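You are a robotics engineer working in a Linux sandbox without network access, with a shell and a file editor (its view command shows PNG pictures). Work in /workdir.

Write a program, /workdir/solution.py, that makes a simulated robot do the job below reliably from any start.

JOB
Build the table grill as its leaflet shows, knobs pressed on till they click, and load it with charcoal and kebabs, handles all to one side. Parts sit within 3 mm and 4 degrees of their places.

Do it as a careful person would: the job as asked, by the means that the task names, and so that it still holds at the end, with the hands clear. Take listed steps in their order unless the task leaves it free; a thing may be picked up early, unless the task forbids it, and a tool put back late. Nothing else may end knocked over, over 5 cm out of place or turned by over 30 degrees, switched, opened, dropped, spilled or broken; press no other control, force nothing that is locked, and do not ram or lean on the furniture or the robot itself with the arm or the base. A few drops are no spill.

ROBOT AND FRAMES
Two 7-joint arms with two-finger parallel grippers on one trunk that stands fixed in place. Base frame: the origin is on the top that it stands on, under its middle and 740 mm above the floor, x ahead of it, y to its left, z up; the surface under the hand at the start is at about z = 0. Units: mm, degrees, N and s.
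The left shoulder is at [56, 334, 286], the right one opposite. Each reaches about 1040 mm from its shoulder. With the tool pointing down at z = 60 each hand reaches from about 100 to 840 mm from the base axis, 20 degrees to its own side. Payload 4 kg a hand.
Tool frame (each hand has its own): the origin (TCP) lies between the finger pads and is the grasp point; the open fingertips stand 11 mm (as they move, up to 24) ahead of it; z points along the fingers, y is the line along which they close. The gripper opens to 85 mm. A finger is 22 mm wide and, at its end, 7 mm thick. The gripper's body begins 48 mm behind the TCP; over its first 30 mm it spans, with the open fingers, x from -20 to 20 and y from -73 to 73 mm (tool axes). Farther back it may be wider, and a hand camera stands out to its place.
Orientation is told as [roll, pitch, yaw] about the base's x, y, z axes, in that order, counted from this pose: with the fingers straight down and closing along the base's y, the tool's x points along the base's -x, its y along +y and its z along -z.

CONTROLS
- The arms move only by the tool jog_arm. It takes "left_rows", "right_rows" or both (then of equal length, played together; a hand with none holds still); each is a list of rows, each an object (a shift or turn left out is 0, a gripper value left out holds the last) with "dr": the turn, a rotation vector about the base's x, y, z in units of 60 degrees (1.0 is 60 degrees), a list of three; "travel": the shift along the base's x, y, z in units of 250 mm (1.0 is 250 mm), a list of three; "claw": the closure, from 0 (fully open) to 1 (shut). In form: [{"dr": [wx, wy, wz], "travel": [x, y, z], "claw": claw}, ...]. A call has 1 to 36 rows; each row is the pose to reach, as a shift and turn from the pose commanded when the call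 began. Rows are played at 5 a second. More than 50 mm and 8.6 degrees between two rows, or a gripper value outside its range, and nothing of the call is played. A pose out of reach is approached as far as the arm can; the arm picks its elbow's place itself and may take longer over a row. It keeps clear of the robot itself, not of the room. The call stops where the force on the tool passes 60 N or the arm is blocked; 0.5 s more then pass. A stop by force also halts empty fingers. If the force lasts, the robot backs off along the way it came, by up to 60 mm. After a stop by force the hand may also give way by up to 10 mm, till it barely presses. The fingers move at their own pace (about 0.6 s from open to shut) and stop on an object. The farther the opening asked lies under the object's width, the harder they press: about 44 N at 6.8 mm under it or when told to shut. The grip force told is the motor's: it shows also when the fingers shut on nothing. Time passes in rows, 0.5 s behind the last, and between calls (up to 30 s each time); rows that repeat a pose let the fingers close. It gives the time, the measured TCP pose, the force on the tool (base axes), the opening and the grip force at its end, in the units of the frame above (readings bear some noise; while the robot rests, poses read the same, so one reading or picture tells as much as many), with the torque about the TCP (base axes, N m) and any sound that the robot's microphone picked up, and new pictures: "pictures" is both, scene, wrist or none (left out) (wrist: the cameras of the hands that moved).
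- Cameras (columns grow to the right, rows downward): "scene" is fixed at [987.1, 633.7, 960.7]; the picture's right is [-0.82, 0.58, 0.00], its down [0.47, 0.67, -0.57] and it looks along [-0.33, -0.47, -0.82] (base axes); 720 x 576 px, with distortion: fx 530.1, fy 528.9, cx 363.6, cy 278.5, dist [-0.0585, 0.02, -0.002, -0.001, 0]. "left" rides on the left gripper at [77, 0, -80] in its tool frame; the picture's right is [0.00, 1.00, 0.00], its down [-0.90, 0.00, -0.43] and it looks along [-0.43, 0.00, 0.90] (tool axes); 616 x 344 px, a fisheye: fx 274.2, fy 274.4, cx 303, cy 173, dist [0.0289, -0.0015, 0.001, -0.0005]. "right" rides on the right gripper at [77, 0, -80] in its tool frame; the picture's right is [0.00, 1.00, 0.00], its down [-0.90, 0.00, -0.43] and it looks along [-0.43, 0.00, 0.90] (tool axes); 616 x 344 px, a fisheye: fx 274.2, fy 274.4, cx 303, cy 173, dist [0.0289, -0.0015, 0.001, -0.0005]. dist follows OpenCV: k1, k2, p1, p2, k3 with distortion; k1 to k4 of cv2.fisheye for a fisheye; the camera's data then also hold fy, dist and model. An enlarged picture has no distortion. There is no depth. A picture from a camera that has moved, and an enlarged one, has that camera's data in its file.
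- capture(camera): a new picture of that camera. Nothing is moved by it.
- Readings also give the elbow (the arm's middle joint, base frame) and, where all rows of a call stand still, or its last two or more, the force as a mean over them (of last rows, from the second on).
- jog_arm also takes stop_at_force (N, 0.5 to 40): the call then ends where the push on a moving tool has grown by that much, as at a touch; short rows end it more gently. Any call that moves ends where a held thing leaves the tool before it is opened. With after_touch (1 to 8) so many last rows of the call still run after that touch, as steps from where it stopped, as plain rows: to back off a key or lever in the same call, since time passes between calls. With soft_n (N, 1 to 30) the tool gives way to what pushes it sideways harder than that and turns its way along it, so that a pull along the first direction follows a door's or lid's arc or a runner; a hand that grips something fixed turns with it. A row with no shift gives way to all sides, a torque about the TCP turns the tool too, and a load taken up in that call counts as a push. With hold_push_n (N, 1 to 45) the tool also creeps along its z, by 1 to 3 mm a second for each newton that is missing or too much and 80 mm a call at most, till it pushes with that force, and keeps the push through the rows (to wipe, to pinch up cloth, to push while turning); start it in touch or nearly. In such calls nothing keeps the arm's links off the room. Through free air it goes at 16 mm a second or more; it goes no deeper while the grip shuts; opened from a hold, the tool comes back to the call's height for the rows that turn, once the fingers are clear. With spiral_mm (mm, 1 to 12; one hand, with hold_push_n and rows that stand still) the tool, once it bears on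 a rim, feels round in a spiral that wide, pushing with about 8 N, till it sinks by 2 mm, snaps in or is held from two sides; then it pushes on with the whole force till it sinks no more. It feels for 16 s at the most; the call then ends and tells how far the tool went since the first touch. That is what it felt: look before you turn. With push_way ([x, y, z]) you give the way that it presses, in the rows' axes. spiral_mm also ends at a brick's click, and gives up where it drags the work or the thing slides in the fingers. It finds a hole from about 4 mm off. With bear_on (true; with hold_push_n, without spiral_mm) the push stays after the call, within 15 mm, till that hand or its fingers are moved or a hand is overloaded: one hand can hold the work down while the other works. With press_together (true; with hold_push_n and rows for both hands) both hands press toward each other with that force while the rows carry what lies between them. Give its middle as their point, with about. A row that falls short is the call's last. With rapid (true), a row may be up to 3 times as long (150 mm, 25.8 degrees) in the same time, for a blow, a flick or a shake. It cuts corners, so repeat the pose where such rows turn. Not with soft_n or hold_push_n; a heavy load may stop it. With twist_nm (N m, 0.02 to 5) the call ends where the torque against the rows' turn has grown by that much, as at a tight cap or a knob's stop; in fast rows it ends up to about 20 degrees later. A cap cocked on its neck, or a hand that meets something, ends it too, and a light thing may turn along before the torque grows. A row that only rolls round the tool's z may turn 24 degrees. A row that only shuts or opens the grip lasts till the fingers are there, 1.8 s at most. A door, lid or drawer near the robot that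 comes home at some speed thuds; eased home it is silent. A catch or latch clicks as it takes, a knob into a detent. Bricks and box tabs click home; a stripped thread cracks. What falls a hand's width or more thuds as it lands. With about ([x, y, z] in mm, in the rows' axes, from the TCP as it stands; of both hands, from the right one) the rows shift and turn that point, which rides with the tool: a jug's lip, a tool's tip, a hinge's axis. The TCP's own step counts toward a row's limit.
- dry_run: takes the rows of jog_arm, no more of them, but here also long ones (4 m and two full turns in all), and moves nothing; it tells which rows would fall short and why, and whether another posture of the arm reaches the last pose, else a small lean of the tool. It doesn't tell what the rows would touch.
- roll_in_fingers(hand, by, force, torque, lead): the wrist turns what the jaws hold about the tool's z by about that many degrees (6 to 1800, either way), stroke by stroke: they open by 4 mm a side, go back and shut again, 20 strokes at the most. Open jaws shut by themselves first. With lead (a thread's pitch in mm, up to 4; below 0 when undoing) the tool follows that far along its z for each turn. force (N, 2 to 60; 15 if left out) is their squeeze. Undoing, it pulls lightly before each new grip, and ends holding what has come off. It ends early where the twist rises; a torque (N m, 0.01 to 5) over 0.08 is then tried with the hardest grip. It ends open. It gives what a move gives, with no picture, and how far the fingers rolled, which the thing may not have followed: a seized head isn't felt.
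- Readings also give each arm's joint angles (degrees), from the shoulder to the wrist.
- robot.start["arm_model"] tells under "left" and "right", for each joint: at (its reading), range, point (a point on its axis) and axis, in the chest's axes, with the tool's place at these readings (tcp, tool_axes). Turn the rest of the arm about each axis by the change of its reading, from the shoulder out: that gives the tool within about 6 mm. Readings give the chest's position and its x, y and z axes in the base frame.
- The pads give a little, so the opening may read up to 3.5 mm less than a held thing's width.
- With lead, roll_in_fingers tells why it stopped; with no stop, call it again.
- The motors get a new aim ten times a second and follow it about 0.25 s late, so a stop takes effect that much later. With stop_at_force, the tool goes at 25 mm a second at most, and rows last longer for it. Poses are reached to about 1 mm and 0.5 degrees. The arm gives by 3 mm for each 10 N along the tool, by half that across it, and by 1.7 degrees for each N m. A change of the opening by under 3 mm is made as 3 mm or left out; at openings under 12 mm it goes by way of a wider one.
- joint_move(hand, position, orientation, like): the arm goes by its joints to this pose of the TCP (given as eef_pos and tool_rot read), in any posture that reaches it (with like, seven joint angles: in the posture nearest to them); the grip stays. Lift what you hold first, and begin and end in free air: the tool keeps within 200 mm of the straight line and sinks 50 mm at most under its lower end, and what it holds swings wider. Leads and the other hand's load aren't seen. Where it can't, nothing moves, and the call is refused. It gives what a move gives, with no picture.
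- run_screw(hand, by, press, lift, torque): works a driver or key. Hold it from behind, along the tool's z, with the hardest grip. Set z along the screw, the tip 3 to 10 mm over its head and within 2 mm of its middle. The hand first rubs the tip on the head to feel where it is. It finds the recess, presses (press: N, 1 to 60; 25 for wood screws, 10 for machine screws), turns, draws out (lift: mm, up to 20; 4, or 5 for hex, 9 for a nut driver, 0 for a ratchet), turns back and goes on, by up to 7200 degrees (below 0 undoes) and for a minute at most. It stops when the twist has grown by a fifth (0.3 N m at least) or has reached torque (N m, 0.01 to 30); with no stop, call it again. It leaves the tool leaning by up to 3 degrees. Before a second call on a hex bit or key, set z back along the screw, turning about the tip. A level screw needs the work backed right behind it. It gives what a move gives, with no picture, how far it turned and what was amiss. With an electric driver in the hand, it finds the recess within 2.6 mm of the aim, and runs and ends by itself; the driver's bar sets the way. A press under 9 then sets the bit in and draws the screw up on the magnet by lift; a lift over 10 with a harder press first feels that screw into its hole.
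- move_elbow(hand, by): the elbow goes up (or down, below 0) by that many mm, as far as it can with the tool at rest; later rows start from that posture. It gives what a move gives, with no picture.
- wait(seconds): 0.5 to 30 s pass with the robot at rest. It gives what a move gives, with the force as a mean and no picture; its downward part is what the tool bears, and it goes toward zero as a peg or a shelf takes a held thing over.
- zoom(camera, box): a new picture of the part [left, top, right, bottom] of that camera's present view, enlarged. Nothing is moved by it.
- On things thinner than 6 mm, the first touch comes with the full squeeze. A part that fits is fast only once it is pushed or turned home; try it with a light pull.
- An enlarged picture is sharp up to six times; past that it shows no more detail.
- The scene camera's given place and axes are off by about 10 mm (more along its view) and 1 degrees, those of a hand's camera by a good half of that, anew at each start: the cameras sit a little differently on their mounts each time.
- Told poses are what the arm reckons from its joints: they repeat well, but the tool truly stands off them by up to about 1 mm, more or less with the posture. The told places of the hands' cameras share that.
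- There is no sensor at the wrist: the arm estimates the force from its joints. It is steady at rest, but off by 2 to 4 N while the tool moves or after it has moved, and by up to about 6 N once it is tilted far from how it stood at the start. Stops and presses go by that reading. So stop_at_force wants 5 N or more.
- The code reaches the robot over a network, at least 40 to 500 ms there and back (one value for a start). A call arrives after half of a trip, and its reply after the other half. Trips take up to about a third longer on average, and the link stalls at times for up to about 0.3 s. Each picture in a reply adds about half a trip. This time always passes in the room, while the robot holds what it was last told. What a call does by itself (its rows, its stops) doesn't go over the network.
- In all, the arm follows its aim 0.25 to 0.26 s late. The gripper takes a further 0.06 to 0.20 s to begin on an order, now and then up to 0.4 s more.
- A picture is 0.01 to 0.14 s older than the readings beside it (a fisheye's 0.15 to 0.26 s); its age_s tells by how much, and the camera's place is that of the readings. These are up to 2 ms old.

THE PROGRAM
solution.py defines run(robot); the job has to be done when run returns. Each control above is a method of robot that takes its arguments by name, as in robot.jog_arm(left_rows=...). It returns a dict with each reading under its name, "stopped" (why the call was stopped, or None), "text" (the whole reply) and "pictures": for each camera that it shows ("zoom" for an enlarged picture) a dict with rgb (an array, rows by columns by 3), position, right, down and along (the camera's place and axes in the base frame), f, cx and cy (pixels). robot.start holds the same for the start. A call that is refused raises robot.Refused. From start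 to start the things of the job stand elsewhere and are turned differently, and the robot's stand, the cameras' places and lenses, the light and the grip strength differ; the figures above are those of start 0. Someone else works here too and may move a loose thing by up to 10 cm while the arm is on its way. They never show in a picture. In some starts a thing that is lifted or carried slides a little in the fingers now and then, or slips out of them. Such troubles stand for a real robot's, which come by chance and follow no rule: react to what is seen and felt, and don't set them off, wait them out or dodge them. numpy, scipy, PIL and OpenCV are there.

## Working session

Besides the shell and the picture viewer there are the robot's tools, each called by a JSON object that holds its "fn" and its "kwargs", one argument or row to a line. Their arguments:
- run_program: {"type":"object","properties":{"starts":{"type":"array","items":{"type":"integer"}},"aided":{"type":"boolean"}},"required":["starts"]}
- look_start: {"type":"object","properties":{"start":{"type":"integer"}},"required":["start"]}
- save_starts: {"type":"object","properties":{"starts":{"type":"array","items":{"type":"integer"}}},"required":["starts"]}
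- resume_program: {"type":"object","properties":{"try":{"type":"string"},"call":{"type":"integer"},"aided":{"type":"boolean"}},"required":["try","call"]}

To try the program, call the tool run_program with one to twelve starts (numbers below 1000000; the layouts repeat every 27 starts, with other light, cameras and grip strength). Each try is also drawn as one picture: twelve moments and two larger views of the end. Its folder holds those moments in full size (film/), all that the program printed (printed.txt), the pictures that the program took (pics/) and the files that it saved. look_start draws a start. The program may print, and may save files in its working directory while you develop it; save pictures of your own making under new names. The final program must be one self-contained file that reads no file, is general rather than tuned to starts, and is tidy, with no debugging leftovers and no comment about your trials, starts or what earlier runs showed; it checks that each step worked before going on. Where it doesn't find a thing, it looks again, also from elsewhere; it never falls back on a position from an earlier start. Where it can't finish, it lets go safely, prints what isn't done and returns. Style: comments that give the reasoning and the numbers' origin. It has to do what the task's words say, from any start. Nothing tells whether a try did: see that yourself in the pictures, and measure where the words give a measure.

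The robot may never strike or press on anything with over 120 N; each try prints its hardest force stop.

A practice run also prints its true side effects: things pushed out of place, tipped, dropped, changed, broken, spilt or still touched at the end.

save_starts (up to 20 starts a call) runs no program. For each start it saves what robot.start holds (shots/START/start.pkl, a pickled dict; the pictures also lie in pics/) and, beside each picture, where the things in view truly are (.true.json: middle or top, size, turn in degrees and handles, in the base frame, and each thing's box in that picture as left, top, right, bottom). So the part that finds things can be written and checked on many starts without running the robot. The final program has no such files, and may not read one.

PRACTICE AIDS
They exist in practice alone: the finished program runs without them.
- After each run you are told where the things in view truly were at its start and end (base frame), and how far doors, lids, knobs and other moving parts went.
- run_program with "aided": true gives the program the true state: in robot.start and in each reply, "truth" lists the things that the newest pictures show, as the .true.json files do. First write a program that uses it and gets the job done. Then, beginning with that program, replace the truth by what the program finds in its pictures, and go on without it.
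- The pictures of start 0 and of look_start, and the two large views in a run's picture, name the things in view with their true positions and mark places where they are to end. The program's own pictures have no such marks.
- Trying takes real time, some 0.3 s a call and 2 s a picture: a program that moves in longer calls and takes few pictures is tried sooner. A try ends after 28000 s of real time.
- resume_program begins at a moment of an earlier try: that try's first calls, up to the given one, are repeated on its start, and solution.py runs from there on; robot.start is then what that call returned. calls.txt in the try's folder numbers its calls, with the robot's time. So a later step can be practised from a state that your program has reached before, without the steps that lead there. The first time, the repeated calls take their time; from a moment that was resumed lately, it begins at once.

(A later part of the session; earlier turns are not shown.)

```bash
cd /workdir && cat src/a_geometry.py src/b_vision.py src/c_models.py
```

```text
import copy
import functools
import itertools

import cv2
import numpy as np
from scipy.ndimage import map_coordinates
from scipy.spatial import ConvexHull
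from scipy.spatial.transform import Rotation

# ----------------------------------------------------------------------------
# Poses are 4 x 4 matrices; lengths are in mm and angles in degrees.
# ----------------------------------------------------------------------------
UP, LEVEL = np.array([0.0, 0.0, 1.0]), np.array([1.0, 1.0, 0.0])


def pose(x=0.0, y=0.0, z=0.0, yaw=0.0):
    c, s = np.cos(np.radians(yaw)), np.sin(np.radians(yaw))
    return np.array([[c, -s, 0, x], [s, c, 0, y], [0, 0, 1, z], [0, 0, 0, 1.0]])


def from_axes(axes, origin=(0, 0, 0)):
    T = np.eye(4)
    T[:3, :3], T[:3, 3] = axes, origin
    return T


def twist(v):
    """The pose of a shift v[:3] and a rotation vector v[3:]."""
    return from_axes(cv2.Rodrigues(np.radians(np.array(v[3:6], float)))[0], v[:3])


def turn(x=0.0, y=0.0, z=0.0):
    return twist([0, 0, 0, x, y, z])


inverse = np.linalg.inv  # a mere transpose would let rounding errors grow with each update


def apply(T, points):
    return np.asarray(points, float) @ T[:3, :3].T + T[:3, 3]


def shifted(T, by):
    return pose(*by) @ T


def rotation_vector(R):
    return Rotation.from_matrix(R[:3, :3]).as_rotvec(degrees=True)


def yaw_of(T):
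    return np.degrees(np.arctan2(T[1, 0], T[0, 0]))


def tilt_of(T):
    """How far a pose's z axis is from the vertical, either way up."""
    return np.degrees(np.arccos(np.clip(abs(T[2, 2]), 0, 1)))


def wrap(angle, period=360.0):
    return (angle + period / 2) % period - period / 2


def unit(v):
    return v / np.maximum(np.linalg.norm(v, axis=-1, keepdims=True), 1e-9)


def difference(A, B):
    """The twist, in A's own axes, that leads from pose A to pose B."""
    D = inverse(A) @ B
    return np.r_[D[:3, 3], rotation_vector(D)]


def apart(A, B):
    """Distance and angle between two poses."""
    return np.linalg.norm(A[:3, 3] - B[:3, 3]), np.linalg.norm(rotation_vector(A @ inverse(B)))


# ----------------------------------------------------------------------------
# Shapes are unions of convex solids, each given by its corner points.
# ----------------------------------------------------------------------------
def box(xs, ys, zs):
    return np.array(list(itertools.product(xs, ys, zs)), float)


def lathe(profile, centre=(0, 0), sides=24):
    """A solid of revolution about z, from (radius, z) pairs."""
    a = np.linspace(0, 2 * np.pi, sides, endpoint=False)
    return np.array([(centre[0] + r * np.cos(t), centre[1] + r * np.sin(t), z)
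                     for r, z in profile for t in a])


def bounding_box(corners):
    return box(*zip(corners.min(0), corners.max(0)))


class Solids:
    """Convex solids for line-of-sight and clearance tests. Each is a stack of
    half-spaces, with a ball round it that spares most points the full test."""

    def __init__(self, parts=()):
        self.parts = list(parts)

    @staticmethod
    def of(solids):
        parts = []
        for corners in solids:
            middle = (corners.min(0) + corners.max(0)) / 2
            planes = np.unique(ConvexHull(corners).equations.round(6), axis=0)
            parts.append((planes, middle, np.linalg.norm(corners - middle, axis=1).max()))
        return Solids(parts)

    def at(self, T):
        back = inverse(T)
        return Solids((planes @ back, apply(T, middle), radius) for planes, middle, radius in self.parts)

    def grown(self, by):
        return Solids((planes - [0, 0, 0, by], middle, radius + 2 * by) for planes, middle, radius in self.parts)

    def __add__(self, other):
        return Solids(self.parts + other.parts)

    def hide(self, points, eye):
        """Which points have a solid between them and the eye."""
        hidden = np.zeros(len(points), bool)
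        lengths, rays = np.linalg.norm(eye - points, axis=1), unit(eye - points)
        for planes, middle, radius in self.parts:
            away = eye - middle
            near = np.flatnonzero((rays @ away) ** 2 > away @ away - radius ** 2)
            if len(near):
                height = points[near] @ planes[:, :3].T + planes[:, 3] + 0.02
                slope = rays[near] @ planes[:, :3].T
                t = -height / np.where(np.abs(slope) < 1e-9, 1e-9, slope)
                enter = np.where(slope < -1e-9, t, -np.inf).max(1)
                leave = np.where(slope >= -1e-9, t, np.inf).min(1)
                # A ray begins 0.3 mm off its point, so that a face doesn't hide its own edge.
                hidden[near] |= np.maximum(enter, 0.3) < np.minimum(leave, lengths[near])
        return hidden

    def distance(self, points, most=60.0):
        """A lower bound of each point's distance from the solids; negative inside."""
        best = np.full(len(points), most)
        low, high = points.min(0), points.max(0)
        for planes, middle, radius in self.parts:
            if np.linalg.norm(middle - np.clip(middle, low, high)) < radius + most:
                best = np.minimum(best, (planes[:, :3] @ points.T + planes[:, 3:]).max(0))
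        return best


class Shape(Solids):
    """Solids with sample points along their edges, as a camera would see them. Marks
    are lines on a face, each given by its two ends and the face's normal."""

    def __init__(self, solids, step=4.0, keep=None, marks=()):
        super().__init__(Solids.of(solids).parts)
        self.corners = np.vstack(solids)
        self.box = bounding_box(self.corners)
        self.middle = self.box.mean(0)
        boxes = [bounding_box(s) if len(s) > 8 else s for s in solids]  # for quick tests of clearance
        self.bulk, self.bulk_corners = Solids.of(boxes), np.vstack(boxes)
        rows = []
        for i, corners in enumerate(solids):
            edges = np.array(list(self._edge_samples(ConvexHull(corners), step)))
            others = Solids(self.parts[:i] + self.parts[i + 1:])
            rows.append(edges[others.distance(edges[:, 0]) > 0.05])  # seams don't show
        rows = np.vstack(rows)
        if keep is not None:
            rows = rows[keep(rows[:, 0], rows[:, 1])]
        # Facets of a round surface meet at under 20 degrees and show only in outline.
        self.creased = np.r_[np.sum(rows[:, 2] * rows[:, 3], 1) < np.cos(np.radians(20)), np.ones(len(marks), bool)]
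        rows = np.array([*rows, *(((p + q) / 2, unit(q - p), normal, normal) for p, q, normal in marks)])
        self.points, self.tangents, self.face_a, self.face_b = rows.transpose(1, 0, 2)

    @staticmethod
    def _edge_samples(hull, step):
        for a, neighbours in enumerate(hull.neighbors):
            for k, b in enumerate(neighbours):
                na, nb = hull.equations[a, :3], hull.equations[b, :3]
                if a < b and na @ nb < 0.9999:
                    p, q = hull.points[np.delete(hull.simplices[a], k)]
                    n = max(1, int(np.linalg.norm(q - p) / step))
                    for t in (np.arange(n) + 0.5) / n:
                        yield p + t * (q - p), unit(q - p), na, nb

    def above(self, height):
        """The same shape with only its edges above a height."""
        top, rows = copy.copy(self), self.points[:, 2] > height
        for name in ("points", "tangents", "face_a", "face_b", "creased"):
            setattr(top, name, getattr(self, name)[rows])
        return top

    def edges_from(self, eye):
        """Indices of the edge samples in view of the eye, and which of them are outline."""
        rays = eye - self.points
        a, b = np.sum(rays * self.face_a, 1) > 0, np.sum(rays * self.face_b, 1) > 0
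        seen = np.flatnonzero((a != b) | (a & b & self.creased))
        seen = seen[~self.hide(self.points[seen], eye)]
        return seen, (a != b)[seen]


# ----------------------------------------------------------------------------
# Pictures, and the fit of a shape's edges to them.
# ----------------------------------------------------------------------------
class Picture:
    """A picture, the camera that took it, and the robot's solids at that moment.

    A camera's frame has x to the right, y down and z along the view."""

    def __init__(self, data, camera, robot=Solids()):
        self.smooth = cv2.GaussianBlur(np.asarray(data["rgb"], np.float32), (0, 0), 0.8)
        self.size = np.array(self.smooth.shape[1::-1])
        self.focal = np.array([data["f"], data.get("fy", data["f"])])
        self.centre = np.array([data["cx"], data["cy"]])
        self.model, self.dist = data.get("model"), data.get("dist")
        self.told = from_axes(np.c_[data["right"], data["down"], data["along"]], data["position"])
        self.camera, self.robot = camera, robot

    @property
    def pose(self):
        return shifted(self.told @ self.camera.correction, self.camera.offset)

    def pixels(self, local):
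        """Pixels of points given in the camera's frame (OpenCV's lens models)."""
        xy = local[..., :2] / np.maximum(local[..., 2:], 1e-3)
        r2 = np.maximum(np.sum(xy * xy, -1, keepdims=True), 1e-12)
        k = self.dist
        if self.model == "fisheye":
            t = np.arctan(np.sqrt(r2))
            xy = xy * t * np.polyval([*k[::-1], 1], t * t) / np.sqrt(r2)
        elif self.model == "radial":
            r2 = np.minimum(r2, 4)
            xy = (xy * np.polyval([k[4], k[1], k[0], 1], r2) + r2 * [k[3], k[2]]
                  + 2 * xy * (xy @ [k[3], k[2]])[..., None])
        return self.centre + self.focal * xy

    def project(self, points):
        return self.pixels(apply(inverse(self.pose), points))

    def holds(self, pixels, margin=0):
        return np.all((pixels >= margin) & (pixels <= self.size - 1 - margin), -1)

    def sample(self, pixels, image=None):
        pixels = pixels.astype(np.float32)
        return cv2.remap(self.smooth if image is None else image, pixels[..., 0], pixels[..., 1],
                         cv2.INTER_LINEAR, borderMode=cv2.BORDER_REPLICATE)

    def edge_strength(self, pixels, normals, reach):
        """Colour change across each edge sample, from -reach to reach pixels.

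        It is taken relative to the brightness there, so that it is alike in dim
        and bright light and on black parts."""
        across = np.arange(-reach - 1, reach + 2)[None, :, None] * normals[:, None]
        along = normals[:, None, ::-1] * [1, -1]
        strip = sum(self.sample(pixels[:, None] + across + s * along) for s in (-2, 0, 2)) / 3
        change = np.sqrt(np.mean((strip[:, 2:] - strip[:, :-2]) ** 2, -1))
        return change / (np.maximum(strip[:, 2:], strip[:, :-2]).mean(-1) + 40)


class Sight:
    """One shape in one picture. place(x) is its pose in the camera's frame for the
    unknowns x; screens are solids in that frame which may hide it."""

    FAINT, CLEAR = 0.03, 0.14  # edge strengths: the picture's grain, and a sure edge

    def __init__(self, picture, shape, place, screens=Solids()):
        self.picture, self.shape, self.place, self.screens = picture, shape, place, screens

    def measure(self, x, sigma, most_reach):
        """Look across the edges as placed by x, as far as the spread sigma of x asks for."""
        picture, T = self.picture, self.place(x)
        seen, outline = self.shape.edges_from(inverse(T)[:3, 3])
        points = self.shape.points[seen]
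        local = apply(T, points)
        pixels = picture.pixels(local)
        ahead = picture.pixels(apply(T, points + self.shape.tangents[seen])) - pixels
        # An edge seen end-on has no direction in the picture.
        foreshortening = np.linalg.norm(ahead, axis=1) * np.abs(local[:, 2]) / picture.focal[0]
        ok = picture.holds(pixels, 4) & (local[:, 2] > 20) & (foreshortening > 0.15)
        ok &= ~self.screens.hide(local, np.zeros(3))
        self.index, self.outline, self.pixels = seen[ok], outline[ok], pixels[ok]
        if not ok.any():
            return False
        points, self.normals = points[ok], unit(ahead[ok])[:, ::-1] * [1, -1]
        # The shapes are good to about 0.5 mm, and an edge is found to about a pixel.
        self.tolerance = np.hypot(1.3, 0.5 * picture.focal[0] / local[ok, 2:])
        self.slopes = np.zeros((len(points), len(x)))
        for k in np.flatnonzero(sigma):
            moved = self.place(x + 0.01 * np.eye(len(x))[k])
            if not np.array_equal(moved, T):
                step = picture.pixels(apply(moved, points)) - self.pixels
                self.slopes[:, k] = np.sum(step * self.normals, 1) / 0.01
        spread = np.percentile(np.linalg.norm(self.slopes * sigma, axis=1), 80)
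        self.reach, self.width = int(np.clip(2.5 * spread, 5, most_reach)), np.clip(spread / 5, 1.5, 8)
        s = picture.edge_strength(self.pixels, self.normals, self.reach + 1)
        left, mid, right = s[:, :-2], s[:, 1:-1], s[:, 2:]
        # Peaks of the strength, placed between pixels by a parabola. A faint peak
        # beside a strong one is mostly the ringing of the camera's sharpening.
        beside = cv2.dilate(s, np.ones((1, 9), np.uint8))[:, 1:-1]
        peak = (mid >= left) & (mid > right) & (mid > 0.25 * beside)
        self.peaks = peak * np.clip((mid - self.FAINT) / (self.CLEAR - self.FAINT), 0, 1) ** 0.5
        self.offsets = np.arange(-self.reach, self.reach + 1) + np.clip(
            0.5 * (right - left) / np.maximum(2 * mid - left - right, 1e-6), -0.5, 0.5)
        return True

    def score(self, steps):
        """How many samples would lie on a peak, for each of many steps of the unknowns."""
        o = np.arange(-self.reach, self.reach + 1)
        near = np.exp(-0.5 * ((o[:, None] - o[None]) / self.width) ** 2).astype(np.float32)
        table = np.minimum(self.peaks.astype(np.float32) @ near, 1)
        table = np.pad(table - table.mean(1, keepdims=True), ((0, 0), (1, 1)))
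        column = np.clip(np.rint(steps @ self.slopes.T) + self.reach + 1, 0, table.shape[1] - 1)
        return table[np.arange(len(table)), column.astype(int)].sum(1)

    def match(self, step, width):
        """Each sample's offset to the peaks near it after a step, and the weight of that."""
        miss = self.offsets - (self.slopes @ step)[:, None]
        near = self.peaks * np.exp(-0.5 * (miss / width) ** 2)
        total = near.sum(1)
        return (near * miss).sum(1) / (total + 1e-9), np.minimum(total, 1)


class Unknowns:
    """Pose corrections that are fitted together. Each is a twist with a prior spread."""

    def __init__(self):
        self.sigma = []

    def add(self, shift, angle):
        part = slice(len(self.sigma), len(self.sigma) + 6)
        self.sigma += [*np.broadcast_to(shift, 3), *np.broadcast_to(angle, 3)]
        return lambda x: twist(x[part])


class Fit:
    """The unknowns x, each with a prior spread sigma about 0, that lay the sights' edges
    on the pictures. A random search over the prior comes first, so that a parallel edge
    near by doesn't trap the least squares that follow."""

    def __init__(self, sights, sigma, tries=1500):
        sigma = np.array(sigma, float)
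        self.x, self.support, self.count = np.zeros(len(sigma)), 0.0, 0
        self.prior = np.diag(np.maximum(sigma, 1e-6) ** -2)
        self.sights = [s for s in sights if s.measure(self.x, sigma, 60)]
        if not self.sights:
            return
        self.x = self._search(sigma, tries)
        for width in (2.0, 1.2):
            self.sights = [s for s in sights if s.measure(self.x, sigma, 6)]
            step = self._settle(0 * self.x, self.sights, width)[1]
            self.x = self.x + step
        for sight in self.sights:
            sight.hits = sight.match(step, sight.tolerance)[1] > 0.25
        self.count = sum(s.outline.sum() for s in self.sights)
        self.support = self.support_of(self.sights)

    def support_of(self, sights):
        """The share of these sights' outline samples that lie on an edge."""
        hits = [s.hits[s.outline] for s in sights if s in self.sights]
        return sum(h.sum() for h in hits) / max(sum(map(len, hits)), 1)

    def merit(self):
        """The samples that lie on an edge, less those that don't; it tells rival poses apart."""
        return sum(2 * s.hits.sum() - len(s.hits) for s in self.sights)

    def support_across(self):
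        """The same for the edges that run across a shape. They alone tell where it is lengthwise."""
        hits = [s.hits[np.abs(s.shape.tangents[s.index, 0]) < 0.5] for s in self.sights]
        return (sum(h.sum() for h in hits) + 3) / (sum(map(len, hits)) + 3)  # a few prove nothing

    def _search(self, sigma, tries):
        rng = np.random.default_rng(0)
        steps = rng.normal(size=(tries, len(sigma))) * sigma * rng.uniform(0.2, 1.2, (tries, 1))
        steps[0] = 0
        scores = {sight: sight.score(steps) for sight in self.sights}

        def best(sights, count, *more):
            starts = [*steps[np.argsort(-sum(scores[s] for s in sights))[:count]], *more]
            return max((self._settle(step, sights) for step in starts), key=lambda result: result[0])

        # One random step seldom suits all pictures and bodies at once. So each body in
        # each picture also finds its own best step, and these are weighed together.
        groups, H, g = {}, self.prior, 0.0
        for sight in self.sights:
            groups.setdefault((sight.picture, sight.slopes.any(0).tobytes()), []).append(sight)
        for group in groups.values():
            _, step, weights = best(group, 4)
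            H, g = H + weights, g + weights @ step
        return best(self.sights, 5, np.linalg.solve(H, g))[1]

    def _settle(self, step, sights, first_width=None):
        """Least squares on ever nearer peaks. Gives a score, the step, and the weights behind it."""
        for shrink in (1.5, 1, 1, 0.7, 0.5, 0.35, 0.25, 0.25):
            H, g, score = 0 * self.prior, -self.prior @ (self.x + step), 0.0
            for sight in sights:
                width = max(1.0, (first_width or sight.width) * shrink)
                miss, weight = sight.match(step, width)
                # Neighbouring samples err alike, so each counts as good to 2 widths only.
                H += sight.slopes.T @ (sight.slopes * weight[:, None]) / (2 * width) ** 2
                g += sight.slopes.T @ (weight * miss) / (2 * width) ** 2
                score += weight.sum()
            step = step + np.linalg.solve(H + self.prior, g)
        return score, step, H


class Camera:
    """One of the robot's cameras, with what its told pose is off by: a correction in
    its own frame, and the offset of the arm that carries it."""

    def __init__(self, robot, name):
        self.robot, self.name = robot, name
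        self.correction, self.offset = np.eye(4), np.zeros(3)
        self.lens = Picture(robot.start["pictures"][name], self)

    def take(self, told, points=None):
        """The whole view, or an enlargement of the points if they are in it."""
        if points is not None:
            local = apply(inverse(told @ self.correction), points)
            pixels = self.lens.pixels(local)
            low = np.clip(pixels.min(0) - 8, 0, self.lens.size)
            high = np.clip(pixels.max(0) + 8, 0, self.lens.size)
            if (high - low).min() > 8:
                reply = self.robot.zoom(camera=self.name, box=[*map(float, low), *map(float, high)])
                return Picture(reply["pictures"]["zoom"], self)
        return Picture(self.robot.capture(camera=self.name)["pictures"][self.name], self)


# ----------------------------------------------------------------------------
# The parts, as measured in enlarged pictures. A part's frame has its origin
# under its middle, x along its length and z up.
# ----------------------------------------------------------------------------
def four_ways(*solids):
    return [s * [sx, sy, 1] for s in solids for sx in (-1, 1) for sy in (-1, 1)]


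def rim(half_length, half_width, thick, zs):
    long = box((-half_length, half_length), (half_width - thick, half_width), zs)
    short = box((half_length - thick, half_length), (-half_width, half_width), zs)
    return [long, long * [1, -1, 1], short, short * [-1, 1, 1]]


def rounded_box(xs, ys, zs, bevel):
    spans = np.array([xs, ys, zs], float)
    return np.vstack([box(*(spans + np.outer(np.arange(3) != k, [bevel, -bevel]))) for k in range(3)])


def prism(outline, axis, ends):
    """An outline in the plane across an axis, drawn out along that axis."""
    return np.vstack([np.insert(np.array(outline, float), axis, e, 1) for e in ends])


PLATE_TOP, POST_TOP, PIN_TOP, KNOB_HEIGHT = 18.0, 109.0, 120.0, 18.0
PIN_X, PIN_Y = 125.0, 65.0  # the walls' middle planes cross at the pins
WALL_HEIGHT, NOTCH_DEPTH, NOTCHES = 90.0, 12.0, (-75.0, -25.0, 25.0, 75.0)


def frame_shape():
    parts = [box((119, 132), (59, 72), (PLATE_TOP, POST_TOP)),
             lathe([(3, POST_TOP), (3, PIN_TOP - 1), (2, PIN_TOP)], (PIN_X, PIN_Y), 20)]
    for side in (-1, 1):
        # A slot is 4.3 mm wide, with a mouth of 8.5 mm, between cheeks 8 mm long.
        cheek = np.array([(6, PLATE_TOP), (2.15, PLATE_TOP), (2.15, POST_TOP - 2),
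                          (4.25, POST_TOP), (6, POST_TOP)]) * [side, 1]
        parts += [prism(cheek + [PIN_Y, 0], 0, (111, 119)), prism(cheek + [PIN_X, 0], 1, (51, 59))]
    rails = [box((-80.5, 80.5), (50.4, 53.4), (PLATE_TOP, 21)),
             box((114.2, 117.2), (-30.3, 30.3), (PLATE_TOP, 21))]
    plate = box((-137, 137), (-77, 77), (16, PLATE_TOP))
    return Shape([plate, *rails, *(r * [-1, -1, 1] for r in rails), *four_ways(*parts)])


def off_corners(points, _):
    """The corners of pan and grate are round, unlike the boxes that stand for them."""
    return (np.abs(points[:, 0]) < 105) | (np.abs(points[:, 1]) < 41)


def wall_shape(length, notches):
    """A plate 3 mm thick; a notch is 16 mm wide at its top and 6 mm at its foot."""
    half, low = length / 2, WALL_HEIGHT - NOTCH_DEPTH if notches else WALL_HEIGHT
    outlines = [[(-half, 0), (half, 0), (half, low), (-half, low)]]
    if notches:
        lefts = [(-half, -half)] + [(n + 3, n + 8) for n in notches]
        rights = [(n - 3, n - 8) for n in notches] + [(half, half)]
        outlines += [[(a, low), (b, WALL_HEIGHT), (d, WALL_HEIGHT), (c, low)]
                     for (a, b), (c, d) in zip(lefts, rights)]
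    return Shape([prism(o, 1, (-1.5, 1.5)) for o in outlines], 1.5,
                 lambda p, t: (np.abs(t[:, 1]) > 0.5) | (np.round(p @ [1, 0, 1] / 1.5) % 2 == 0))


def kebab_shape():
    """The handle is at +x; the meat is centred on the origin, the skewer 12 mm up."""
    profile = [(4, -49.5), (9.8, -44), (12.2, -37.5), (12.2, 37.5), (9.8, 44), (4, 49.5)]
    shape = Shape([rounded_box((79, 126.5), (-7, 7), (6, 18), 1.2),
                   box((-87.5, 79), (-1.5, 1.5), (11.2, 12.8)),
                   lathe(profile)[:, [2, 0, 1]] + [0, 0, 12]], 3.0)
    shape.creased[:] = False  # all is rounded or thin, so only outlines show
    return shape


def knob_shape():
    """The chamfer and the hole for the pin tell its top from its bottom."""
    hole = lathe([(3.3, 0)], sides=20)
    return Shape([lathe([(12.5, 0), (12.5, 16.15), (10.65, KNOB_HEIGHT)], sides=32)],
                 marks=[(p, q, -UP) for p, q in zip(hole, np.roll(hole, 1, 0))])


KNOB_ON_SIDE = pose(z=12.5) @ turn(y=90) @ pose(z=-KNOB_HEIGHT / 2)
KNOB_ON_TOP = pose(z=KNOB_HEIGHT) @ turn(y=180)
HEXAGON = [(16.5 * np.cos(a), 14.3 + 16.5 * np.sin(a)) for a in np.radians(range(0, 360, 60))]
SHAPES = {
    "frame": frame_shape(),
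    "pan": Shape(rim(112, 48, 1.6, (0, 20)) + [box((-112, 112), (-48, 48), (0, 1.6))], keep=off_corners),
    "grate": Shape(rim(112, 48, 3, (6, 26)) + [box((-112, 112), (-48, 48), (6, 10.5))], keep=off_corners),
    "long wall": wall_shape(235, NOTCHES),
    "short wall": wall_shape(116, ()),
    "knob": knob_shape(),
    "briquette": Shape([prism(HEXAGON, 0, (-27, 27))], 2.0),
    "kebab": kebab_shape(),
    "rack": Shape([box((-85, 85), (-83, 83), (0, 10)), box((-60, 60), (-72, 72), (10, 24))], 20.0),
    "tray": Shape(rim(115, 115, 5, (0, 10)) + [box((-115, 115), (-115, 115), (0, 3))], 20.0),
    # An A3 sheet leans at 60 degrees on a wedge. Its origin is the middle of its foot.
    "leaflet": Shape([prism([(0, 0), (-148.5, 257), (-148.5, 0)], 1, (-210, 210))], 8.0,
                     lambda p, t: p @ [257, 0, 148.5] > -100),
}

# ----------------------------------------------------------------------------
# The gripper, in the tool's frame.
# ----------------------------------------------------------------------------
DOWN = np.diag([-1.0, 1.0, -1.0, 1.0])  # the tool at roll, pitch and yaw 0
FULL_GAP, PAD_THICK, PAD_HALF = 85.0, 6.6, 11.0
# The hand camera as drawn: at [77, 0, -80], leaning 25.5 degrees toward the fingers.
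MOUNT = pose(77, 0, -80) @ turn(y=-25.5) @ turn(z=90)


def tips_ahead(gap):
    """How far the fingertips stand ahead of the TCP; they swing out as they close."""
    return np.interp(gap, (0, 17, 34, 47, 59, 72, 85), (24.2, 24.2, 23.5, 21.9, 19.6, 16.1, 11.4))


def pads(gap):
    tip, r = tips_ahead(gap), 4.9
    arc = [(PAD_HALF - r + r * np.cos(a), tip - r + r * np.sin(a)) for a in np.radians(range(0, 91, 15))]
    outline = [(s * x, z) for x, z in arc + [(PAD_HALF, tip - 37.2)] for s in (-1, 1)]
    return [prism(outline, 1, (s * gap / 2, s * (gap / 2 + PAD_THICK))) for s in (-1, 1)]


@functools.lru_cache(maxsize=None)
def gripper(gap):
    """The gripper's envelope at a whole number of mm of opening, from side views of it."""
    tip, half = tips_ahead(gap), gap / 2
    knuckle_y = np.interp(gap, (0, 25, 58, 85), (61, 64, 69, 73))
    knuckle_z = np.interp(gap, (0, 25, 58, 85), (-61, -68, -76, -85))
    finger = [box((-8, 8), (half + PAD_THICK, half + 12), (tip - 38, tip - 6)),
              prism([(half + 2, tip - 37), (half + 18, tip - 37), (half + 31, tip - 46),
                     (knuckle_y, knuckle_z), (knuckle_y - 5, knuckle_z - 8), (42, -90), (8, -80)], 0, (-19.5, 19.5))]
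    body = [box((-19, 19), (-42, 42), (-100, -48)), lathe([(40, -150), (40, -98)], sides=8),
            box((-55, -33), (-17, 17), (-119, -81)), box((35, 80), (-47, 47), (-165, -135))]
    return Shape(pads(gap) + finger + [f * [1, -1, 1] for f in finger] + body, 6.0)


# The hand camera's own housing can touch things, but never stands in its view.
CAMERA_HOUSING = Shape([box((62, 98), (-15, 15), (-115, -76))], 6.0)
```

```bash
cd /workdir && cat src/d_hand.py src/e_calibrate.py src/f_search.py
```

```text
# ----------------------------------------------------------------------------
# An arm with its gripper.
# ----------------------------------------------------------------------------
def lean_and_yaw(T):
    """Split a tool's orientation into a turn about the vertical and a lean after it."""
    axis = np.cross(-UP, T[:3, 2])
    lean = unit(axis) * np.degrees(np.arctan2(np.linalg.norm(axis), -T[2, 2]))
    return lean, yaw_of(turn(*-lean) @ T @ DOWN)


def tool_at(point, yaw, lean=(0, 0, 0)):
    return shifted(turn(*lean) @ pose(yaw=yaw) @ DOWN, point)


def raised(T, by):
    return shifted(T, by * UP)


def backed(T, by):
    """A tool pose drawn back from a grip: upward, but in the plane of the pads."""
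    return shifted(T, by * unit(UP - T[2, 1] * T[:3, 1]))


ROW_SHIFT, ROW_TURN = 47.0, 8.2  # a little under what one row may do
TOUCH = 9.0  # N: well over the force reading's drift, and too little to harm anything


def straight(start, end, step=ROW_SHIFT):
    """Poses along a straight line, with the shortest turn."""
    shift, spin = end[:3, 3] - start[:3, 3], rotation_vector(end @ inverse(start))
    count = int(1 + max(np.linalg.norm(shift) / step, np.linalg.norm(spin) / ROW_TURN))
    return [from_axes(turn(*spin * k)[:3, :3] @ start[:3, :3], start[:3, 3] + shift * k)
            for k in np.linspace(0, 1, count + 1)[1:]]


class Joints:
    """The arm's seven joints. Between rows it takes the least joint motion that does the
    step, so where its elbow will go can be told in advance."""

    def __init__(self, model, chest):
        self.zero, self.points = np.radians(model["at"]), chest + model["point"]
        self.axes, self.range = unit(np.array(model["axis"])), np.array(model["range"], float)
        self.range[5, 0] = 0  # bent the other way, the wrist would have to flip over
        self.tool = from_axes(model["tool_axes"], chest + model["tcp"])

    def forward(self, angles):
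        """The tool's pose, the Jacobian (in metres and radians) and the elbow."""
        T, points, axes = np.eye(4), [], []
        for point, axis, angle in zip(self.points, self.axes, angles - self.zero):
            points.append(apply(T, point))
            axes.append(T[:3, :3] @ axis)
            R = cv2.Rodrigues(axis * angle)[0]
            T = T @ from_axes(R, point - R @ point)
        T = T @ self.tool
        return T, np.c_[np.cross(axes, T[:3, 3] - points) / 1000, axes].T, points[3]

    def step(self, angles, goal):
        for _ in range(3):
            T, jacobian, _ = self.forward(angles)
            miss = np.r_[(goal - T)[:3, 3] / 1000, np.radians(rotation_vector(goal @ inverse(T)))]
            angles = angles + jacobian.T @ np.linalg.solve(jacobian @ jacobian.T + 1e-5 * np.eye(6), miss)
        return angles

    def follow(self, angles, poses):
        """At each pose of a path, the elbow's place and the least play of a joint, in degrees."""
        for T in poses:
            angles = self.step(angles, T)
            yield self.forward(angles)[2], np.min((np.degrees(angles)[:, None] - self.range) * [1, -1])

    def swung(self, angles, by):
        """The angles with the elbow swung by that many mm to the left, and the tool at rest."""
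        T, _, start = self.forward(angles)
        for _ in range(60):
            _, jacobian, elbow = self.forward(angles)
            if np.linalg.norm(elbow - start) >= abs(by):
                break
            idle = 0.05 * np.linalg.svd(jacobian)[2][-1]
            leftward = np.cross(UP, T[:3, 3] - self.points[1])
            angles = self.step(angles + idle * np.sign(by * (self.forward(angles + idle)[2] - elbow) @ leftward), T)
        return angles


class Hand:
    UPPER_ARM, FOREARM, WRIST_TO_TCP = 420.8, 314.3, 309.5  # from the arm model's joints
    SPAN = 718.0  # shoulder to wrist; the elbow is then still 25 degrees from straight
    BEND = 108.0  # the wrist's joint ends at 117
    LINK_RADIUS = 52.0
    ELBOW_LIMIT = -335.0  # the least y of an elbow: farther out, the upper arm meets the room's wall

    def __init__(self, robot, side):
        self.robot, self.side, self.camera = robot, side, Camera(robot, side)
        model, chest = robot.start["arm_model"][side], np.array(robot.start["chest position"])
        self.shoulder = chest + [*model["point"][0][:2], model["point"][1][2]]
        self.roll_sense = -np.sign(np.dot(model["axis"][6], np.array(model["tool_axes"])[:, 2]))
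        self.joints, self.bias = Joints(model, chest), np.zeros(3)
        self.load, self.hold = None, np.eye(4)  # the part in the fingers, and its pose in the tool
        self.heard, self.stopped = "", None
        self.read(robot.start)
        self.refine(self.camera.lens)
        self.aim = self.pose  # the commanded pose, from which rows count

    def read(self, reply):
        def value(name):
            return np.array(reply[f"{self.side}_{name}"], float)

        axes = Rotation.from_euler("xyz", value("tool_rot"), degrees=True).as_matrix()
        self.pose = from_axes(axes, value("eef_pos") + self.bias) @ DOWN
        self.gap, self.force, self.elbow = float(value("finger_gap")), value("force"), value("elbow")
        self.squeeze, self.angles = float(value("grasp_force")), np.radians(value("joint angles"))
        self.roll = 180 + self.roll_sense * value("joint angles")[6]
        self.heard += str(reply.get("heard", ""))
        if self.load:
            self.load.pose = self.pose @ self.hold

    def refine(self, picture):
        """The camera's told place has finer digits than the tool's, so it refines that."""
        exact = shifted(picture.told, self.camera.offset) @ inverse(MOUNT)
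        self.bias += exact[:3, 3] - self.pose[:3, 3]
        self.pose = exact

    def correct_by(self, offset):
        """Add an offset to where this hand sees things. The level part is the arm's error. The
        height is the camera's, as the pads tell its place along the tool only roughly."""
        self.camera.correction = inverse(MOUNT) @ pose(z=-offset[2]) @ MOUNT @ self.camera.correction
        offset = offset * LEVEL
        self.camera.offset += offset
        self.bias += offset
        self.pose, self.aim = shifted(self.pose, offset), shifted(self.aim, offset)

    # --- posture ---
    def wrist(self, T):
        return T[:3, 3] - self.WRIST_TO_TCP * T[:3, 2]

    def span(self, T):
        return np.linalg.norm(self.wrist(T) - self.shoulder)

    def bearing(self, point):
        return np.degrees(np.arctan2(*(point - self.shoulder)[1::-1]))

    def posture(self, T):
        """The elbow, the wrist's bend and its roll for a tool pose, with the elbow up.

        The roll runs from 0 to 360; the last joint's stops lie at its ends, where
        the hand's camera faces the shoulder."""
        wrist, span = self.wrist(T), self.span(T)
        line = unit(wrist - self.shoulder)
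        along = min((self.UPPER_ARM ** 2 - self.FOREARM ** 2 + span ** 2) / (2 * span), self.UPPER_ARM)
        elbow = self.shoulder + along * line + np.sqrt(self.UPPER_ARM ** 2 - along ** 2) * unit(UP - line[2] * line)
        back = unit(elbow - wrist) @ T[:3, :3]
        return elbow, np.degrees(np.arccos(np.clip(-back[2], -1, 1))), np.degrees(np.arctan2(back[1], back[0])) % 360

    def strain(self, T):
        """0 for an easy pose, 1 at the edge of the arm's range, more beyond it."""
        _, bend, roll = self.posture(T)
        return max(0.0, 1 + (self.span(T) - self.SPAN) / 50, 1 + (bend - self.BEND) / 15,
                   1 + (15 - bend) / 15, 1 + (abs(roll - 180) - 158) / 35)

    def links(self, T, elbow=None):
        """The axes of upper arm, forearm and wrist."""
        elbow = self.posture(T)[0] if elbow is None else elbow
        joints = [self.shoulder, elbow, self.wrist(T), apply(T, (0, 0, -190))]
        return list(zip(joints, joints[1:]))

    def solids(self, T=None):
        """The arm as it stands, or as it would with its tool at T."""
        T, elbow = (self.pose, self.elbow) if T is None else (T, None)
        ball = self.LINK_RADIUS * lathe([(0.5, -1), (1.1, 0), (0.5, 1)], sides=8)
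        links = Solids.of(np.r_[a + ball, b + ball] for a, b in self.links(T, elbow))
        return links + gripper(round(self.gap)).at(T)

    def sweep(self, start, end):
        """Poses from start to end, turning the way round that keeps the last joint off
        its stops, and drawn in toward the shoulder where the arm would be too short."""
        (lean_a, yaw_a), (lean_b, yaw_b) = lean_and_yaw(start), lean_and_yaw(end)
        roll_a, roll_b = self.posture(start)[2], self.posture(end)[2]
        if abs(roll_a - 180) > 160:  # this near the stops, only the joint tells which it is at
            roll_a = self.roll + wrap(roll_a - self.roll)
        about = roll_b - roll_a + self.bearing(self.wrist(end)) - self.bearing(self.wrist(start))
        yaw_b = yaw_a + about + wrap(yaw_b - yaw_a - about)
        count = int(1 + max(1.15 * apart(start, end)[0] / ROW_SHIFT,
                            np.hypot(yaw_b - yaw_a, np.linalg.norm(lean_b - lean_a)) / ROW_TURN))
        a, b = np.r_[start[:3, 3], yaw_a, lean_a], np.r_[end[:3, 3], yaw_b, lean_b]
        return [self.drawn_in(tool_at(v[:3], v[3], v[4:])) for v in np.linspace(a, b, count + 1)[1:]]

    def drawn_in(self, T):
        out = self.wrist(T) - self.shoulder
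        excess = np.linalg.norm(out[:2]) - np.sqrt(max((self.SPAN + 4) ** 2 - out[2] ** 2, 0))
        return shifted(T, -max(excess, 0) * unit(out * LEVEL))

    # --- motion ---
    def play(self, poses, gap=None, **options):
        """Go through the poses, with the fingers set to a gap. False if a call was stopped."""
        path = [self.aim]
        for T in poses:
            path += straight(path[-1], T)
        for first in range(1, len(path), 36):
            part = path[first:first + 36]
            rows = [{"travel": ((T[:3, 3] - self.aim[:3, 3]) / 250).tolist(),
                     "dr": (rotation_vector(T @ inverse(self.aim)) / 60).tolist()} for T in part]
            if gap is not None:
                for row in rows:
                    row["claw"] = float(np.clip(1 - gap / FULL_GAP, 0, 1))
            reply = self.robot.jog_arm(**{self.side + "_rows": rows}, **options)
            self.read(reply)
            self.stopped = reply["stopped"] or ("out of reach" in reply["text"] and "out of reach")
            if self.stopped:
                self.aim = self.pose  # a stop leaves the command where the tool is
                return False
            self.aim = part[-1]
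        return True

    def travel(self, poses, gap=None):
        """Go through free air. The tool lands within about 0.5 mm of the command, so a
        part of what is left over is taken for a drift of the command's reckoning."""
        done = self.play([*poses, poses[-1]], gap)
        distance, angle = apart(self.pose, self.aim)
        share = 1.0 if distance > 2.5 or angle > 1.5 else 0.3
        self.aim = self.aim @ twist(share * difference(self.aim, self.pose))
        return done

    def set_gap(self, gap):
        self.play([self.aim] * 2, gap)

    def grips(self, width):
        """Whether the fingers press on something that wide; the pads give by up to 3.5 mm."""
        return self.squeeze > 3 and max(width - 5, 1.0) < self.gap < width + 2.5

    def feel_down(self, T):
        """Go slowly to a pose until something is met. The stop comes 0.25 s late, so the
        rows are short: the arm's give turns each mm beyond the touch into 3 N."""
        step = max(2.0, apart(self.aim, T)[0] / 33)
        return self.play([*straight(self.aim, T, step), T], stop_at_force=TOUCH)

    def elbow_fault(self, angles, poses):
        """How badly the elbow would stray on a path: far from its highest place, for which
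        clearances are planned, or toward the room's wall. With a joint at its stop, the arm
        would throw its elbow about in ways that can't be told."""
        return max(max(np.linalg.norm(elbow - self.posture(T)[0]) - 130,
                       5 * (self.ELBOW_LIMIT - elbow[1]), 20 * (4 - play), 0)
                   for (elbow, play), T in zip(self.joints.follow(angles, poses), poses))

    def swing_elbow(self, poses):
        """Swing the elbow, with the tool at rest in free air, to where it suits a path best."""
        swung = [self.joints.swung(self.angles, by) for by in (40, -40, 80, -80, 120, -120, 170, -170)]
        options = [a for a in swung if self.joints.forward(a)[2][1] > min(self.ELBOW_LIMIT - 5, self.elbow[1])]
        best = min([self.angles, *options], key=lambda angles: self.elbow_fault(angles, poses[1:]))
        if best is not self.angles:
            self.take_posture(best)

    def unwind_shoulder(self):
        """The shoulder can hold the elbow in two ways. With its second joint tipped backward, the
        first has too little play; with the elbow high, changing over hardly moves the tool."""
        if self.angles[1] < 0 and abs(self.angles[0]) > np.pi / 2:
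            self.raise_elbow()
            self.take_posture(wrap(self.angles * [1, -1, 1, 1, 1, 1, 1] + [np.pi, 0, np.pi, 0, 0, 0, 0], 2 * np.pi))

    def raise_elbow(self):
        self.read(self.robot.move_elbow(hand=self.side, by=100.0))

    def take_posture(self, angles):
        orientation = Rotation.from_matrix((self.pose @ DOWN)[:3, :3]).as_euler("xyz", degrees=True)
        try:
            self.read(self.robot.joint_move(hand=self.side, position=(self.pose[:3, 3] - self.bias).tolist(),
                                            orientation=orientation.tolist(), like=np.degrees(angles).tolist()))
            self.aim = self.pose
        except self.robot.Refused:
            self.raise_elbow()


# ----------------------------------------------------------------------------
# Calibration. The cameras sit up to about 10 mm and 1 degree off their told
# places, and the walls have only 1 mm of play in their slots.
# ----------------------------------------------------------------------------
OPEN_PADS = Shape(pads(FULL_GAP), 1.5)


def seen_by(picture, shape, place, screens=Solids(), camera_error=lambda x: np.eye(4)):
    """The sight of a shape whose pose in the room is place(x)."""
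    view = inverse(picture.pose)
    return Sight(picture, shape, lambda x: inverse(camera_error(x)) @ view @ place(x),
                 (picture.robot + screens).at(view))


def pad_sight(picture, camera_error):
    view = inverse(MOUNT @ picture.camera.correction)
    return Sight(picture, OPEN_PADS, lambda x: inverse(camera_error(x)) @ view)


def align_with_pads(camera, pictures):
    """Find roughly where a hand's camera sits, by the open pads. They alone stay sharp in
    the mean of pictures from several places. Along its view it may be far off."""
    mean, found = copy.copy(pictures[0]), []
    mean.smooth = np.mean([p.smooth for p in pictures], 0)
    for along in range(-30, 31, 5):
        camera.correction, unknowns = pose(z=along), Unknowns()
        mount = unknowns.add((6, 6, 3), 0)
        fit = Fit([pad_sight(mean, mount)], unknowns.sigma)
        found.append((fit.support * fit.count, camera.correction @ mount(fit.x)))
    camera.correction = max(found, key=lambda f: f[0])[1]


def calibrate_hand(camera, of_pads, of_frame, frame):
    """Correct a hand camera's mount finely, and return the frame's pose as this hand sees it.

    The open pads tie the camera to the tool; the frame, which must come out the same
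    from all sides, fixes its angles."""
    for spread in (1.0, 0.2):
        unknowns = Unknowns()
        mount = unknowns.add(2 * spread, 0.7 * spread)
        move = unknowns.add((7 * spread, 7 * spread, 0.5), (0, 0, 3 * spread))
        sights = [pad_sight(of_pads, mount)]
        for picture in of_frame:
            # The arm's own reckoning is off by a few tenths, differently in each posture.
            slack = unknowns.add(0.3, 0.05)
            sights.append(seen_by(picture, SHAPES["frame"], lambda x, T=frame: T @ move(x),
                                  camera_error=lambda x, s=slack: mount(x) @ s(x)))
        fit = Fit(sights, unknowns.sigma, 3000)
        camera.correction, frame = camera.correction @ mount(fit.x), frame @ move(fit.x)
    return frame, fit


def calibrate_scene(camera, pictures, frame):
    """Correct the scene camera on the frame, in the whole view and then enlarged."""
    camera.correction = np.eye(4)
    for picture, spread in zip(pictures, (1.0, 0.15)):
        unknowns = Unknowns()
        # Turning about the frame, not the camera, keeps the frame still in the picture.
        error = unknowns.add(25 * spread, 0.8)
        fit = Fit([seen_by(picture, SHAPES["frame"], lambda x: frame @ error(x))], unknowns.sigma, 4000)
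        camera.correction = inverse(picture.told) @ frame @ inverse(error(fit.x)) @ inverse(frame) @ picture.pose
    return fit


# ----------------------------------------------------------------------------
# Finding things. Pictures from several sides are laid onto a level plane; what
# lies at that height falls together, and the rest smears out.
# ----------------------------------------------------------------------------
REACHED_AREA = np.array([(110.0, -480.0), (930.0, 640.0)])  # all that the arms reach ahead


def ramp(value, zero, one):
    return np.clip((value - zero) / (one - zero), 0, 1)


def tones(picture, colours):
    """How much colours look like each material. They are taken relative to the table's,
    the commonest bright colour, which cancels exposure and colour cast."""
    if not hasattr(picture, "white"):
        spots = box(*(np.arange(a, b, 20) for a, b in REACHED_AREA.T), (0,))
        seen = picture.sample(picture.project(spots[in_view(picture, spots)])[None])[0]
        picture.white = np.median(seen[seen.mean(1) >= np.percentile(seen.mean(1), 60)], 0)
    r, g, b = np.moveaxis(colours / picture.white, -1, 0)
    light = (r + g + b) / 3
    red, yellow = (r - g) / (light + 0.1), (g - b) / (light + 0.1)
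    neutral = ramp(np.abs(red), 0.14, 0.07) * ramp(yellow, 0.16, 0.08)
    return {"black": ramp(light, 0.72, 0.52) * neutral,
            "coal": ramp(light, 0.55, 0.38) * neutral,
            "steel": np.maximum(ramp(light, 0.9, 0.7), ramp(yellow, -0.02, -0.07)) * ramp(light, 0.3, 0.45) * neutral,
            "green": ramp(red, -0.06, -0.14) * ramp(yellow, 0.0, 0.06),
            "meat": ramp(red, 0.2, 0.33) * ramp(yellow, 0.45, 0.33),
            "brass": ramp(yellow, 0.22, 0.4)}


class Cover:
    """What makes the tone at a point no evidence: a thing before it, or one of that tone behind it."""

    def __init__(self, screens, alike):
        self.screens, self.alike = screens, alike

    def hide(self, points, eye):
        return self.screens.hide(points, eye) | self.alike.hide(points + 150 * unit(points - eye), eye)


def in_view(picture, points, screens=Solids()):
    local = apply(inverse(picture.pose), points)
    # The fisheye's picture fades to black about 60 degrees off its axis.
    seen = picture.holds(picture.pixels(local), 2) & (unit(local)[:, 2] > np.cos(np.radians(58)))
    for solids in (picture.robot, screens):
        seen[seen] = ~solids.hide(points[seen], picture.pose[:3, 3])
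    return seen


def tone_at(points, tone, pictures, cover):
    """The mean of a tone at some points, over the pictures that show them, and how many do."""
    total, views = np.zeros(len(points)), np.zeros(len(points))
    for picture in pictures:
        seen = in_view(picture, points, cover)
        columns, rows = np.rint(picture.project(points[seen])).astype(int).T
        total[seen] += tones(picture, picture.smooth[rows, columns])[tone]
        views += seen
    return total / np.maximum(views, 1), views


class TopView:
    """The mean tones and edge directions of some pictures on the plane at a height."""

    STEP = 2.0

    def __init__(self, pictures, cover, area, height, tone):
        self.corner = area[0]
        xs, ys = (np.arange(a, b, self.STEP) for a, b in area.T)
        grid = np.stack(np.meshgrid(xs, ys, [height], indexing="ij"), -1)[:, :, 0]
        coarse = grid[1::3, 1::3]
        total, self.views = np.zeros(grid.shape, np.float32), np.zeros(grid.shape[:2], np.float32)
        for picture in pictures:
            seen = in_view(picture, coarse.reshape(-1, 3), cover).reshape(coarse.shape[:2])
            if seen.any():
                seen = cv2.resize(seen.astype(np.float32), self.views.shape[::-1]) > 0.99
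                colours = picture.sample(picture.project(grid))
                level = np.log(colours + 40)
                gx, gy = np.gradient(level, axis=(0, 1))
                # Edge directions are doubled, so that both sides of a line add up.
                doubled = np.mean((gx + 1j * gy) ** 2, -1)
                edge = doubled / (np.abs(doubled) + 0.04 ** 2)
                total += seen[..., None] * np.dstack([tones(picture, colours)[tone], edge.real, edge.imag])
                self.views += seen
        total /= np.maximum(self.views, 1)[..., None]
        self.tone, self.edges = total[..., 0].copy(), total[..., 1] + 1j * total[..., 2]

    def best_places(self, look, count):
        """The places, with yaw and score, where a look matches best."""
        best, yaws = np.zeros(self.views.shape, np.float32), np.zeros(self.views.shape)
        for yaw in look.yaws:
            score = look.score(self, yaw)
            yaws[score > best], best = yaw, np.maximum(best, score)
        peaks = np.argwhere((best == cv2.dilate(best, np.ones((9, 9), np.uint8))) & (best > 0.15))
        peaks = sorted(map(tuple, peaks), key=lambda p: -best[p])[:count]
        return [(*(self.corner + self.STEP * np.array(p)), yaws[p], best[p]) for p in peaks]


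class Look:
    """How a part looks from above: a rectangle of one tone at some height, with edges
    along all its sides, and with other tones in a margin round it."""

    def __init__(self, tone, height, length, width, margin=8.0):
        self.tone, self.height, self.margin = tone, height, margin
        self.half = np.array([length, width]) / 2
        # From one yaw to the next, the rectangle's ends move by 5 mm.
        self.yaws = np.linspace(0, 180, int(np.pi * length / 10), endpoint=False)

    def score(self, view, yaw):
        def mean(layer, where):
            return cv2.filter2D(layer, -1, np.float32(where / where.sum()), borderType=cv2.BORDER_CONSTANT)

        reach = int((np.linalg.norm(self.half) + self.margin) / view.STEP) + 3
        steps = np.arange(-reach, reach + 1) * view.STEP
        z = (steps[:, None] + 1j * steps) * np.exp(-1j * np.radians(yaw))
        past_end, past_side = np.abs(z.real) - self.half[0], np.abs(z.imag) - self.half[1]
        outside = np.maximum(past_end, past_side)
        tone = mean(view.tone, outside < 0)
        if self.margin:
            tone *= 1 - mean(view.tone, (outside > 3) & (outside < 3 + self.margin))
        across = np.float32((view.edges * np.exp(-2j * np.radians(yaw))).real)
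        border = np.abs(outside) < 3
        sides = [mean(-across, border & (past_side > past_end) & (s * z.imag > 0)) for s in (-1, 1)]
        if self.half[1] > 5:  # a wall is too thin to show its ends
            sides += [mean(across, border & (past_side <= past_end) & (s * z.real > 0)) for s in (-1, 1)]
        edges = np.prod(np.maximum(sides, 0.02), 0) ** (1 / len(sides))
        return np.sqrt(np.maximum(tone, 0) * edges)


LOOKS = {
    "frame": Look("black", PLATE_TOP, 274, 154),
    "pan": Look("steel", 19, 224, 96, margin=0),
    "grate": Look("black", 24, 224, 96),
    "long wall": Look("green", 94, 235, 4),
    "short wall": Look("green", 96, 116, 4),
    "kebab": Look("meat", 17, 96, 23),
    "briquette": Look("coal", 20, 54, 30),
    "knob": Look("brass", 14, 22, 22),
}
```

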